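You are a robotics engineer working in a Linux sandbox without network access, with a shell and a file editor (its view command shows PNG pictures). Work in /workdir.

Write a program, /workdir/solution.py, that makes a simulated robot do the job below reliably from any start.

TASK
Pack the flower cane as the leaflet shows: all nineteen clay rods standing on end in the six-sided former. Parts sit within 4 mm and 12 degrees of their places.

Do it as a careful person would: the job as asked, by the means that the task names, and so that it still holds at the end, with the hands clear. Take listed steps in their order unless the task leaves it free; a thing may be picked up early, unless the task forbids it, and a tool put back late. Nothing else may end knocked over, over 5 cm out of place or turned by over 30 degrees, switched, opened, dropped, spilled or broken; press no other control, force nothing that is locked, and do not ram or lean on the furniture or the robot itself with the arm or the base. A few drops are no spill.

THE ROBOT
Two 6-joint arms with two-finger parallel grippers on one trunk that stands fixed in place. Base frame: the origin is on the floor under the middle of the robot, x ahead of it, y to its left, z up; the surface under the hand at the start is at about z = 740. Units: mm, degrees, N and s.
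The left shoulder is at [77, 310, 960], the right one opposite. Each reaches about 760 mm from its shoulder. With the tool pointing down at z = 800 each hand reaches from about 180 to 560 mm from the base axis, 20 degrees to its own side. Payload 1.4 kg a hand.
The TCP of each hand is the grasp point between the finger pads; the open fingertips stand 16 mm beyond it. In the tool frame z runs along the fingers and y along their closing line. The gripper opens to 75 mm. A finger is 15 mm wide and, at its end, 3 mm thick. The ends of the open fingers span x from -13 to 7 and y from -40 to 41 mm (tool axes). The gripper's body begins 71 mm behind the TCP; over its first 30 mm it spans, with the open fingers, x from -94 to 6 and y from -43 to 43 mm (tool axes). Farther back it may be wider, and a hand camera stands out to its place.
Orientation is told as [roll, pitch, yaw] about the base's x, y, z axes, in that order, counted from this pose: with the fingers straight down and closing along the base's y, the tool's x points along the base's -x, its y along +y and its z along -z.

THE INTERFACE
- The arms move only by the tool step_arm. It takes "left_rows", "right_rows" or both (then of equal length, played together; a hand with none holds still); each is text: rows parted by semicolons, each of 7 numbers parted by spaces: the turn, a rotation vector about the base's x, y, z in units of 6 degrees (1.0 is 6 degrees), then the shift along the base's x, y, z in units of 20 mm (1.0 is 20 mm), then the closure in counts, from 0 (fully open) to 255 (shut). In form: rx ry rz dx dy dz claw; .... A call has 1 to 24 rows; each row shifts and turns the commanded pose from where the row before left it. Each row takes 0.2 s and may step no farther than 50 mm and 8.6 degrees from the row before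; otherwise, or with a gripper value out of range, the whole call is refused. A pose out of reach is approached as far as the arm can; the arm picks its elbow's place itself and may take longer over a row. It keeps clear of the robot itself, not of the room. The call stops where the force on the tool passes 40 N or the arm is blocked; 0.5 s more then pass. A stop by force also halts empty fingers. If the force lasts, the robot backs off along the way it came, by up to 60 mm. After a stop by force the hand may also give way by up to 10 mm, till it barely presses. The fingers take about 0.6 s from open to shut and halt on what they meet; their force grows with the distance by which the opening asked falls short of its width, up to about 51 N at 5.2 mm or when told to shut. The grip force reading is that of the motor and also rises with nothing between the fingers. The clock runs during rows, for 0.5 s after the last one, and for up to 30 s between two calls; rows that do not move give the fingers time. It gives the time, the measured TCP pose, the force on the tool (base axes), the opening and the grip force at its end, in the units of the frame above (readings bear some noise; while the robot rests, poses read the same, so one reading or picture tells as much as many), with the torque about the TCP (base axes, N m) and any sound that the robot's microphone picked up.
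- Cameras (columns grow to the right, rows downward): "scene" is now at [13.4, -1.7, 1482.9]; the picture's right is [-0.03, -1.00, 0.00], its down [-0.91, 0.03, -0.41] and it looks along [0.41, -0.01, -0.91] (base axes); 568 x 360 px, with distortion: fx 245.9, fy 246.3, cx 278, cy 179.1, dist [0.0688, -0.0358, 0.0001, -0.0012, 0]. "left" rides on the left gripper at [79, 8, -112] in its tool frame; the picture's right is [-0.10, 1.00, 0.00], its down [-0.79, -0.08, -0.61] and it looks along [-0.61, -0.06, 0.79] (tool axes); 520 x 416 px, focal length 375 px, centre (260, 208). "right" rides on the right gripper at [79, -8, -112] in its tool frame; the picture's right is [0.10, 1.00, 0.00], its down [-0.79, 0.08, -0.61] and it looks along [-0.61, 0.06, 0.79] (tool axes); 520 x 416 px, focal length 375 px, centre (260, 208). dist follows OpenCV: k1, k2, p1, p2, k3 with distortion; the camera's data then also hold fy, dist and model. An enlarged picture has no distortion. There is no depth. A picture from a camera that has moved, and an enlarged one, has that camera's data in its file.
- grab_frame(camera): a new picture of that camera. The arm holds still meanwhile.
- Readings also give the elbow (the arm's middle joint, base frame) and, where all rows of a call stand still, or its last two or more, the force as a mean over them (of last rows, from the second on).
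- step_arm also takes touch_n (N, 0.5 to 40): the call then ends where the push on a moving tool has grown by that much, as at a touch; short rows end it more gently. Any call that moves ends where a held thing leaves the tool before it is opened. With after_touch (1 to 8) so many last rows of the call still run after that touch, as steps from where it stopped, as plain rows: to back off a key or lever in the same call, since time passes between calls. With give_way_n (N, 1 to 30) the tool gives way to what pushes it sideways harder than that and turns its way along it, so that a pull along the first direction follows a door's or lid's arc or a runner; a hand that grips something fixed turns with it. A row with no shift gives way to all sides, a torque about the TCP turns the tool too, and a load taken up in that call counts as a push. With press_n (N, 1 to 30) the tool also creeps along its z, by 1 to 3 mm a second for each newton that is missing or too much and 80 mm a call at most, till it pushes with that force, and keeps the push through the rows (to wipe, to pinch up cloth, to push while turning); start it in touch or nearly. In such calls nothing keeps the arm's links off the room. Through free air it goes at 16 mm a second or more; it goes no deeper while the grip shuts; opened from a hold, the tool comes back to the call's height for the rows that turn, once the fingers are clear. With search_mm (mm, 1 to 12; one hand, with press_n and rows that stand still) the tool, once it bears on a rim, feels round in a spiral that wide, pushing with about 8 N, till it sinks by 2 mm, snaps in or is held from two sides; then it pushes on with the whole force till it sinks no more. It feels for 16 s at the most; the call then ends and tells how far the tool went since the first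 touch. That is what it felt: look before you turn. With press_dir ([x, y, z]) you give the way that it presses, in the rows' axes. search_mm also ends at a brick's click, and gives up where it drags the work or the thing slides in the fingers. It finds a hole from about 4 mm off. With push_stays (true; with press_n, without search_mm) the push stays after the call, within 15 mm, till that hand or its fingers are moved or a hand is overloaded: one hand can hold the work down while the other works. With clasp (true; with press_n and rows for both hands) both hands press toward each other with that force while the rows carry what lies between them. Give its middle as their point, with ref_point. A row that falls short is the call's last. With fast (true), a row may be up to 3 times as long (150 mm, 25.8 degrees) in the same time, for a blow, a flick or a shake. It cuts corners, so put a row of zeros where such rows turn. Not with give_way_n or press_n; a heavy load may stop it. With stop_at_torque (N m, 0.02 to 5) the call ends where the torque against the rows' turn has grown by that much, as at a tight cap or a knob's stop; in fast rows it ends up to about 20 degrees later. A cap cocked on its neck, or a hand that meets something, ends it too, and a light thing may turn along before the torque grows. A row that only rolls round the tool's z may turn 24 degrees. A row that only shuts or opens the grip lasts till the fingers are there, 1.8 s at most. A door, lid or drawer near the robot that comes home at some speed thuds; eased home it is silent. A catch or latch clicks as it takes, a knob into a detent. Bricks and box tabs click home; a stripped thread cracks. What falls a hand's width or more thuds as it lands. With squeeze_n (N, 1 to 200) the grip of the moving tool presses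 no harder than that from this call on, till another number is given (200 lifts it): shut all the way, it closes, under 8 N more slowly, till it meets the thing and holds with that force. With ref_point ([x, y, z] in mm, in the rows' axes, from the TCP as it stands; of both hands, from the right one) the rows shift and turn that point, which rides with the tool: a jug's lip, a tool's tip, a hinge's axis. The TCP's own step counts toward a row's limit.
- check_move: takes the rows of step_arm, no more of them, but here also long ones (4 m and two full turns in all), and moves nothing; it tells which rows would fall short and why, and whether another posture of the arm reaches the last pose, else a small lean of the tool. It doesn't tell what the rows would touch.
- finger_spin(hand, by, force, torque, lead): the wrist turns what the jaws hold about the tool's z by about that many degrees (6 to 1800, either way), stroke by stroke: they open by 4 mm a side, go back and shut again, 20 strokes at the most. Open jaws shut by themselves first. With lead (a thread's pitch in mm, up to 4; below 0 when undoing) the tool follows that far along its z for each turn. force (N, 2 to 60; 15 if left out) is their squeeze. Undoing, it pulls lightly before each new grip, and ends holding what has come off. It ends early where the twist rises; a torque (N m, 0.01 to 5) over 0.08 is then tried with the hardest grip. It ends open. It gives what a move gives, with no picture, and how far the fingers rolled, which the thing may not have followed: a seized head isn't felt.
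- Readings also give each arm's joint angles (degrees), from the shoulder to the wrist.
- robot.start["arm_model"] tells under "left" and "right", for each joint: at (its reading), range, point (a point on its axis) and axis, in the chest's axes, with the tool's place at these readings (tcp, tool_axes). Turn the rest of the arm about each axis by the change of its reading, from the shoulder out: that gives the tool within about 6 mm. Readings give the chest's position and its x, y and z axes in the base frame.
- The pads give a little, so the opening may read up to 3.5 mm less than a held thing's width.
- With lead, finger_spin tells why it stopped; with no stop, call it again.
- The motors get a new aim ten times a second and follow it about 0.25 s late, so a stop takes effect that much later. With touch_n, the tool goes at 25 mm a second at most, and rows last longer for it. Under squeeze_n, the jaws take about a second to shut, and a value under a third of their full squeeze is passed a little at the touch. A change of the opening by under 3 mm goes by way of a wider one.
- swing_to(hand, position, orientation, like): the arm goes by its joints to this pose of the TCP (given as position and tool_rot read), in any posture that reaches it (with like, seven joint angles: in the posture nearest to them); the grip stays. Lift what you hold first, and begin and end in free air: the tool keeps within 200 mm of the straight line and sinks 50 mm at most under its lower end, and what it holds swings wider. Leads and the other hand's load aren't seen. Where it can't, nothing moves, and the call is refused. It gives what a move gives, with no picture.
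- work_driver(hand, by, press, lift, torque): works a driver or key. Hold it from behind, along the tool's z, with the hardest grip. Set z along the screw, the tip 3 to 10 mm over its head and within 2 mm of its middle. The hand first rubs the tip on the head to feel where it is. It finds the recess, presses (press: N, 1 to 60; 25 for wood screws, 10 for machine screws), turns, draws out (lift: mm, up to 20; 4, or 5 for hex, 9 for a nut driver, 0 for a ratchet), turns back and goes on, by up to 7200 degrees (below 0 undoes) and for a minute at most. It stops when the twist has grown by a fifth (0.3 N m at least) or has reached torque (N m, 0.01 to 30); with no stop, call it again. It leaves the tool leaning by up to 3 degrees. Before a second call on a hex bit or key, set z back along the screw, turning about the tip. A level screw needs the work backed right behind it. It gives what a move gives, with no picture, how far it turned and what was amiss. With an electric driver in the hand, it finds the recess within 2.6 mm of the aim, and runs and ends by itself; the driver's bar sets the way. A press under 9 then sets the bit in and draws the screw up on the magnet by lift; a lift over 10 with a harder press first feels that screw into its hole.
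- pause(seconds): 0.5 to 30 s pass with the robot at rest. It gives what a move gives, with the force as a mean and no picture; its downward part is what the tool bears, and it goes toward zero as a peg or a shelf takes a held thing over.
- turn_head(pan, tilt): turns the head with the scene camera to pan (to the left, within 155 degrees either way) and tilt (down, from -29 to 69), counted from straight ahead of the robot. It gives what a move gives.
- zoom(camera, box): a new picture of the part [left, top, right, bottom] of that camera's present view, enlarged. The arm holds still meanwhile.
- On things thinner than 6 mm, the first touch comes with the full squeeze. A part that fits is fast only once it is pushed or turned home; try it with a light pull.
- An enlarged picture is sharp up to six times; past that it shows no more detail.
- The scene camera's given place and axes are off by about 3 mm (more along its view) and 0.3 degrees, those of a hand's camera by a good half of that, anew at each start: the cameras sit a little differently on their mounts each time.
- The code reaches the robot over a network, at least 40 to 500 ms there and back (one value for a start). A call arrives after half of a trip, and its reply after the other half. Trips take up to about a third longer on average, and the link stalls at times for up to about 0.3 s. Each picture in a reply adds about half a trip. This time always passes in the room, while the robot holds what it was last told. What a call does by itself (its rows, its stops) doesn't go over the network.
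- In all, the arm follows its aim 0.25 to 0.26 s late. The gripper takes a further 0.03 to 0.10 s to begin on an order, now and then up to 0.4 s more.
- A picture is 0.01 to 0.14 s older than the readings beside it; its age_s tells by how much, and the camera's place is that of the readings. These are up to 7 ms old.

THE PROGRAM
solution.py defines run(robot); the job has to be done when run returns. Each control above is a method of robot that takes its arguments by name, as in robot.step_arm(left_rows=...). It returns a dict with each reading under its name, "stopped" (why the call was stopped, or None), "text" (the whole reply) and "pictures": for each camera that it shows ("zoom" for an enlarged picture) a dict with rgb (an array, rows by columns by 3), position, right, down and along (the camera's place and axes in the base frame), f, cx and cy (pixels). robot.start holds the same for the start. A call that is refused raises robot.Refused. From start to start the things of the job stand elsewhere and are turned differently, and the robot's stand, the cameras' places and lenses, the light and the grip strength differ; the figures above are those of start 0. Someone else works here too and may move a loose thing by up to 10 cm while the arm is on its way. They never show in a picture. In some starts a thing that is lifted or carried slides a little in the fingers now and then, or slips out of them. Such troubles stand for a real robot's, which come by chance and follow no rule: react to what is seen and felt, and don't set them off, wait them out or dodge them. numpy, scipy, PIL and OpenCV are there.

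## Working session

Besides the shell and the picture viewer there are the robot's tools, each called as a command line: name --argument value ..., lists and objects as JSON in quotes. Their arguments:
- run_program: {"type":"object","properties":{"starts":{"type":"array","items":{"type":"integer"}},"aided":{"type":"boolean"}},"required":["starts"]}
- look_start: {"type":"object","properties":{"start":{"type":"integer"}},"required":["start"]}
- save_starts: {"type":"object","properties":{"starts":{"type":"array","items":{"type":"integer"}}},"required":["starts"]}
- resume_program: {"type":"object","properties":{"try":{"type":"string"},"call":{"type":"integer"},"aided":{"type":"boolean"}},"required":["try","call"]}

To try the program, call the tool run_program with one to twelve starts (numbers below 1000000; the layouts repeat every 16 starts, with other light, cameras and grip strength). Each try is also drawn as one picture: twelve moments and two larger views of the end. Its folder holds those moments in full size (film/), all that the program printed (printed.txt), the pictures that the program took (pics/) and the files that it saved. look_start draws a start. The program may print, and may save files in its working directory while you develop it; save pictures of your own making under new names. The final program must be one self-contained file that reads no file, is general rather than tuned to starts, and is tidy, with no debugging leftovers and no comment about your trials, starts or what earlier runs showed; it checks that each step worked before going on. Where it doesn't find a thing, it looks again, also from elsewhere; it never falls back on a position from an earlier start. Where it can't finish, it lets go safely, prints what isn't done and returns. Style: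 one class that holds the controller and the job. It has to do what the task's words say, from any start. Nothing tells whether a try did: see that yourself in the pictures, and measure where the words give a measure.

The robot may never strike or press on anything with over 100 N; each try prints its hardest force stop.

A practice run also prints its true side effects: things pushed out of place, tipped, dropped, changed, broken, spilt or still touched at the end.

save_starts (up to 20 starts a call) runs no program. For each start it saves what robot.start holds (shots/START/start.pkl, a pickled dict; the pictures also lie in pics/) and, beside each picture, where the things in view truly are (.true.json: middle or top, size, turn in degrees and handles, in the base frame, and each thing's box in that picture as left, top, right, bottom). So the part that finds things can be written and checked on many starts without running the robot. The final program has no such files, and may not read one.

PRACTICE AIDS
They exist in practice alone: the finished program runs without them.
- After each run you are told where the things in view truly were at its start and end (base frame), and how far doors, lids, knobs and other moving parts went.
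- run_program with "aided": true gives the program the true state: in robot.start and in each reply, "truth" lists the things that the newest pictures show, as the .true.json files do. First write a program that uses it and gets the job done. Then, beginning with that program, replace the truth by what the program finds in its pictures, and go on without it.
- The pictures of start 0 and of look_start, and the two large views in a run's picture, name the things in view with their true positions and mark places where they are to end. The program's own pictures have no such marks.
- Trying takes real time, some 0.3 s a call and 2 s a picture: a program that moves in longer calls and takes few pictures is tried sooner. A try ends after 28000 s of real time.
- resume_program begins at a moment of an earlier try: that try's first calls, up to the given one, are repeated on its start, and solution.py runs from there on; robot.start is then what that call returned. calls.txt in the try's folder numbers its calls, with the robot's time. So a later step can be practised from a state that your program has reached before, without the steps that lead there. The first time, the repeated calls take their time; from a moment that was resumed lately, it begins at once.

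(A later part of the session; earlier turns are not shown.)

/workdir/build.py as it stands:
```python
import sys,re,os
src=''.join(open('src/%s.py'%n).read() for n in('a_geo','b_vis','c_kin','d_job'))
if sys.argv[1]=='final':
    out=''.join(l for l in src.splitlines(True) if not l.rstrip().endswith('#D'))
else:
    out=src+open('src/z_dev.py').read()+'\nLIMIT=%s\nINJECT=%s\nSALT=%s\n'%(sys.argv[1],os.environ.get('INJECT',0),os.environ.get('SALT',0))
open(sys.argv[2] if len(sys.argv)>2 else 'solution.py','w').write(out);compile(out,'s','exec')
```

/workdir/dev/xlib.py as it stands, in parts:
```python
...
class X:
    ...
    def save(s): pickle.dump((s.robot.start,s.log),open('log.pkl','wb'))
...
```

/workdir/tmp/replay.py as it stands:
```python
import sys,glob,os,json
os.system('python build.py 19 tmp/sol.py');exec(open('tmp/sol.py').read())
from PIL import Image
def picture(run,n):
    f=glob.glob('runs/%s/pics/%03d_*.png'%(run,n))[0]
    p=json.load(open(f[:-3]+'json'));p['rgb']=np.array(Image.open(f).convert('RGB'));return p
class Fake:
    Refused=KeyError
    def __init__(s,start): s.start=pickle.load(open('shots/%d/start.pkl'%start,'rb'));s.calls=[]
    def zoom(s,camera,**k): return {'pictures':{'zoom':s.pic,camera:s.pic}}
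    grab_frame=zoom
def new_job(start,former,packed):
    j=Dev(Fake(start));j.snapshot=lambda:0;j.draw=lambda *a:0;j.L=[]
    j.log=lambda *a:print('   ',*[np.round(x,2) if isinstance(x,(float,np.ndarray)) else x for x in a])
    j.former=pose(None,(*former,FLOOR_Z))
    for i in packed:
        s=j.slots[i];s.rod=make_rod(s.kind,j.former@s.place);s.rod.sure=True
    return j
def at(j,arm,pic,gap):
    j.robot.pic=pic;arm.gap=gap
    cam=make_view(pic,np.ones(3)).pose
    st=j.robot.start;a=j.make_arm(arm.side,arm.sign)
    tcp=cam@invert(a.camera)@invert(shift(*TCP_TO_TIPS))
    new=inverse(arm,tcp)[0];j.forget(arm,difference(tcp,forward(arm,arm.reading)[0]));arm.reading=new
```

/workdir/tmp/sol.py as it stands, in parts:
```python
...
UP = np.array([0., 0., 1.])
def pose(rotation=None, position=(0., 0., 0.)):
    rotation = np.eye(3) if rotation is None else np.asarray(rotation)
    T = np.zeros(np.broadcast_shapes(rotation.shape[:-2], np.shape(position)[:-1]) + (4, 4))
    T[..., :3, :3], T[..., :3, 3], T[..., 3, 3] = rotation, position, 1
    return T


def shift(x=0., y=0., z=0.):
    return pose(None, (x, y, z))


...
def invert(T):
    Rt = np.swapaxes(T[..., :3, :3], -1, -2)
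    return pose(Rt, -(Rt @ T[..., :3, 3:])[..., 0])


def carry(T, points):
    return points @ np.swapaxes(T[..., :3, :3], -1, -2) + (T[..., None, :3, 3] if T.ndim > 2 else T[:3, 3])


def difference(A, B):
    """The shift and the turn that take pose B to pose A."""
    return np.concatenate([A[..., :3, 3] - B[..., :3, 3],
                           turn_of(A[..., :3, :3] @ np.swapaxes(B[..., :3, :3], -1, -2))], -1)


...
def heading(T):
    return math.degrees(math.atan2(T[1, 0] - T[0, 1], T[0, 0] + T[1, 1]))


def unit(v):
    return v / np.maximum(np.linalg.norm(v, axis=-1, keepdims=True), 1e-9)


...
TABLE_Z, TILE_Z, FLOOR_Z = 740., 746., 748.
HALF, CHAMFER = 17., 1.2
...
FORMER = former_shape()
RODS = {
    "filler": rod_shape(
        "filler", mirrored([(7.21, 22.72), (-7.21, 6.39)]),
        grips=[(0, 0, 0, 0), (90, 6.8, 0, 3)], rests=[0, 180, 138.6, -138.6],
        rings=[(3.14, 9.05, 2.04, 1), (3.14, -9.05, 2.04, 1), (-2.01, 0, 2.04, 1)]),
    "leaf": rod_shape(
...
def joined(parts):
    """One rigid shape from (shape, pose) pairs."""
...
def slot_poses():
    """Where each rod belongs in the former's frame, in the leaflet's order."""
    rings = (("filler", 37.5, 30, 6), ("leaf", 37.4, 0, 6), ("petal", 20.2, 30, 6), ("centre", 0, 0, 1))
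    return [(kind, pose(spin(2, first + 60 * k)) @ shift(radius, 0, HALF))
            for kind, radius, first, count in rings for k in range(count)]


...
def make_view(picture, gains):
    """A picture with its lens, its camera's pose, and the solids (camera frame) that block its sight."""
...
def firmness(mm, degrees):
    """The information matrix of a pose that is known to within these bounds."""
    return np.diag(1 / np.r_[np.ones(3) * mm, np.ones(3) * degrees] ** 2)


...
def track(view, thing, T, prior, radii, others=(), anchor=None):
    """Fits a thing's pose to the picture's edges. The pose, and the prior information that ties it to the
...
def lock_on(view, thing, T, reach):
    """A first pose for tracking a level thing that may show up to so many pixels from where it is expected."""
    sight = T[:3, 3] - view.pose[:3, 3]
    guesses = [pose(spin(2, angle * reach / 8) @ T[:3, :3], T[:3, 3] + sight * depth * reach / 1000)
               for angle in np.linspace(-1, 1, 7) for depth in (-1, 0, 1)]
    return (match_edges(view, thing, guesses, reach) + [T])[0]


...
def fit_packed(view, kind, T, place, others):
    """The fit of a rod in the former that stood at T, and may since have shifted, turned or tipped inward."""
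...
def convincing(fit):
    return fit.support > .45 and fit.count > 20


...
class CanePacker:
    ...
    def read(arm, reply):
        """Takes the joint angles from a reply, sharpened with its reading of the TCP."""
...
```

```bash
cd /workdir; cat > tmp/t_614.py <<'E'
exec(open('tmp/replay.py').read())
def main():
    R='047_start614'
    for n in (872,874,892):
        view=make_view(picture(R,n),np.ones(3))
        slots=slot_poses();F=pose(None,(465,-150,FLOOR_Z))
        thing=joined([(FORMER,np.eye(4))]+[(RODS[k],P) for k,P in slots])
        best=None
        for dx in (-10,0,10):
          for dy in (-10,0,10):
            T=lock_on(view,thing,shift(dx,dy)@F,60);fit=track(view,thing,T,firmness(15,4),(12,9,7,5,3,2,2))
            if best is None or fit.support*fit.count>best.support*best.count: best=fit
        T=best.pose
        others=[pl@invert(T@P) for k,P in slots for pl in RODS[k].solids]
        ff=track(view,FORMER,T,firmness(1.5,.5),(5,3,2,2),others)
        print(n,round(best.support,2),best.count,'former',round(ff.support,2),ff.count,difference(ff.pose,T))
        T=ff.pose;out=[]
        for i,(k,P) in enumerate(slots):
            oth=[pl@invert(T) for pl in FORMER.solids]+[pl@invert(T@Q) for m,(kk,Q) in enumerate(slots) if m!=i for pl in RODS[kk].solids]
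            g=fit_packed(view,k,T@P,T@P,oth)
            tip=carry(g.pose,HALF*UP);way=unit(tip-view.pose[:3,3])
            tip=tip+way*((carry(T@P,HALF*UP)-tip)@T[:3,2])/(way@T[:3,2])
            d=carry(invert(T@P),tip)[:2]
            if convincing(g): out.append((round(float(np.hypot(*d)),1),k,round(heading(P)),d.round(1).tolist(),round(float(g.support),2)))
        print('  ',len(out),sorted(out)[::-1][:4],[o for o in out if o[1]=='centre'])
main()
E
python tmp/t_614.py
```

```text
872 0.43 515 former 0.0 0 [ 0.  0.  0.  0. -0.  0.]
   19 [(4.0, 'filler', -90, [0.0, -4.0], 0.92), (2.2, 'leaf', -60, [-0.8, -2.0], 0.92), (2.0, 'leaf', -120, [-0.8, -1.9], 0.95), (1.7, 'petal', -30, [-0.0, -1.7], 1.0)] [(1.7, 'centre', 0, [0.5, 1.6], 1.0)]
874 0.56 720 former 0.99 72 [ 0.26  0.3  -0.18  0.37 -0.21  0.31]
   19 [(4.5, 'filler', -90, [4.0, -2.1], 0.47), (4.4, 'petal', -30, [2.6, -3.5], 0.78), (4.2, 'leaf', -60, [2.8, -3.2], 0.89), (4.0, 'filler', -30, [2.6, -3.0], 0.99)] [(0.8, 'centre', 0, [0.8, 0.2], 0.94)]
892 0.39 514 former 0.93 50 [ 0.1   0.07 -1.05 -0.02  0.07  0.09]
   19 [(3.1, 'petal', -90, [-2.0, 2.4], 0.87), (3.1, 'leaf', -120, [-2.7, -1.5], 0.97), (2.8, 'filler', -90, [-2.2, -1.8], 1.0), (2.4, 'petal', -150, [-1.7, -1.7], 0.8)] [(2.3, 'centre', 0, [1.5, 1.7], 0.93)]
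```

View /workdir/runs/047_start614/film.png

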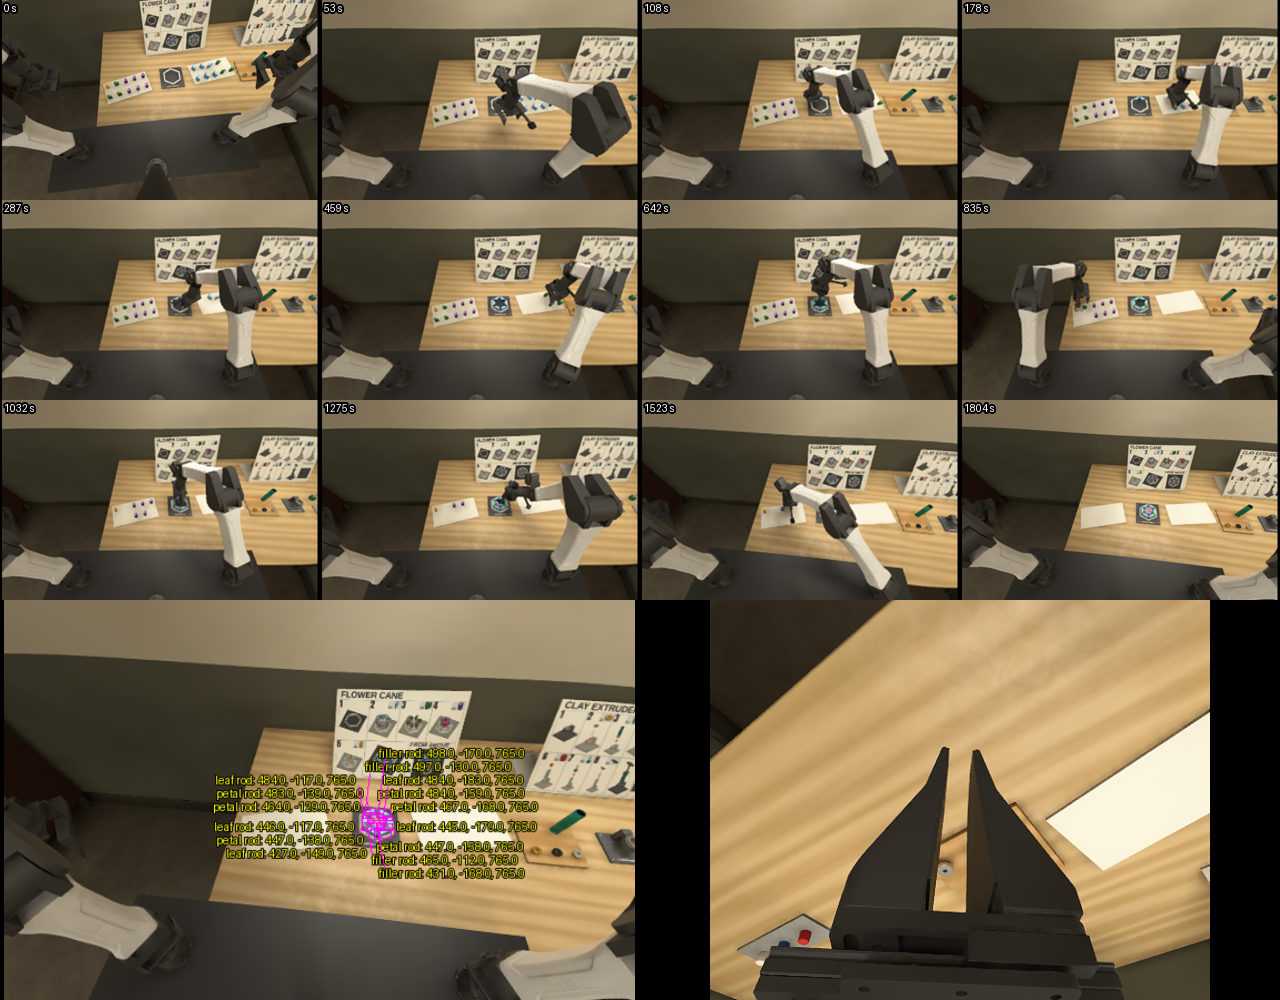

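```bash
cd /workdir; python - <<'E'
from PIL import Image, ImageDraw
import glob,os
fs=['runs/047_start614/pics/%s.png'%n for n in ('872_zoom','874_zoom','892_zoom')]
im=Image.new('RGB',(640*3,512))
for i,f in enumerate(fs):
    p=Image.open(f).convert('RGB').resize((640,512));ImageDraw.Draw(p).text((5,5),os.path.basename(f),fill=(255,0,0));im.paste(p,(i*640,0))
im.save('tmp/a.png')
E
head -20 solution.py; cmp solution.py runs/047_start622/solution.py && echo "solution.py is the validated file"
```

```text
"""Packs the flower cane: six fillers, six leaves, six petals and the centre, on end in the former.

The head's camera finds the former and the rods. The hands' cameras then measure each rod before it is
taken, as it is held and once it is packed, and they correct the arms' readings against the former. A
rod that lies, or is turned so that one grip won't do, is first put down on the table and taken anew.

Units are mm and degrees. A pose is a 4 x 4 matrix. The hand frame has the tool's axes and its
origin midway between the fingertips.
"""
import itertools
import math
from types import SimpleNamespace as Record

import cv2
import numpy as np
from scipy.spatial import ConvexHull
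from scipy.spatial.transform import Rotation

# ---------------------------------------------------------------- poses

solution.py is the validated file
```

View /workdir/tmp/a.png

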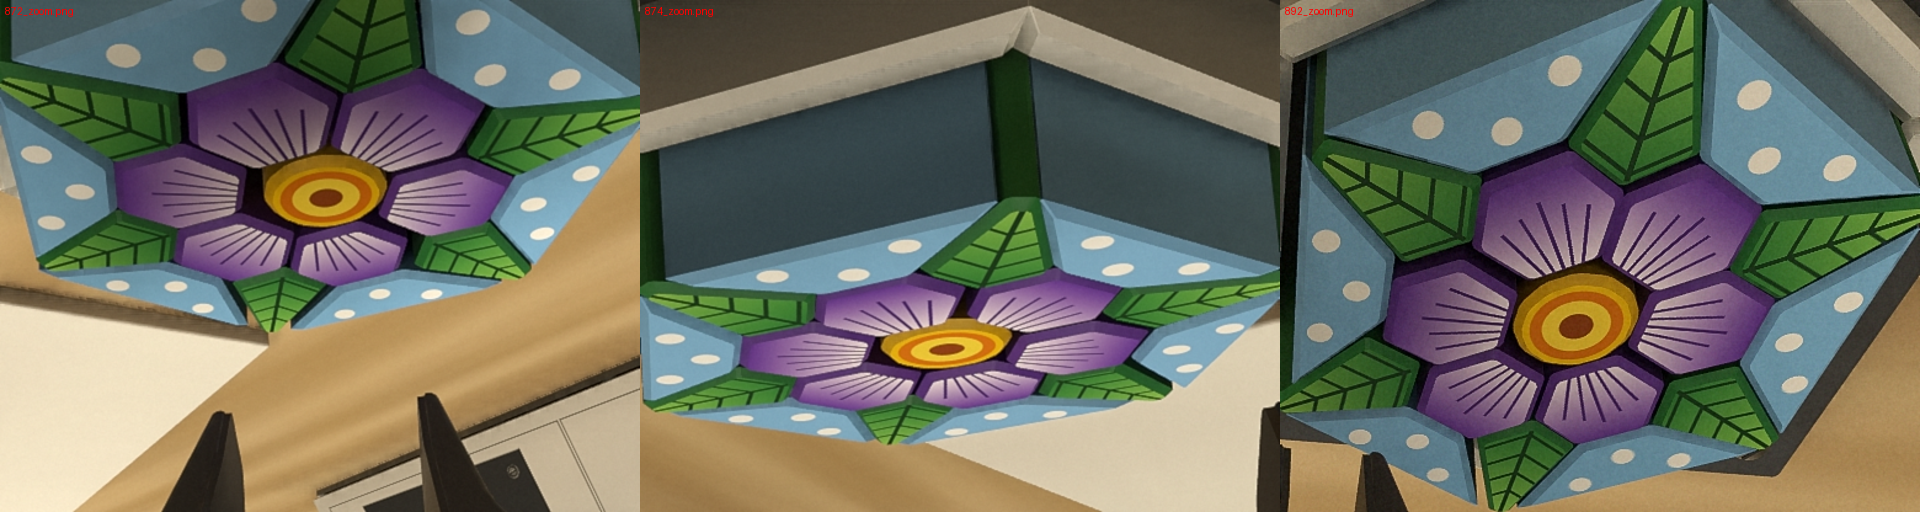

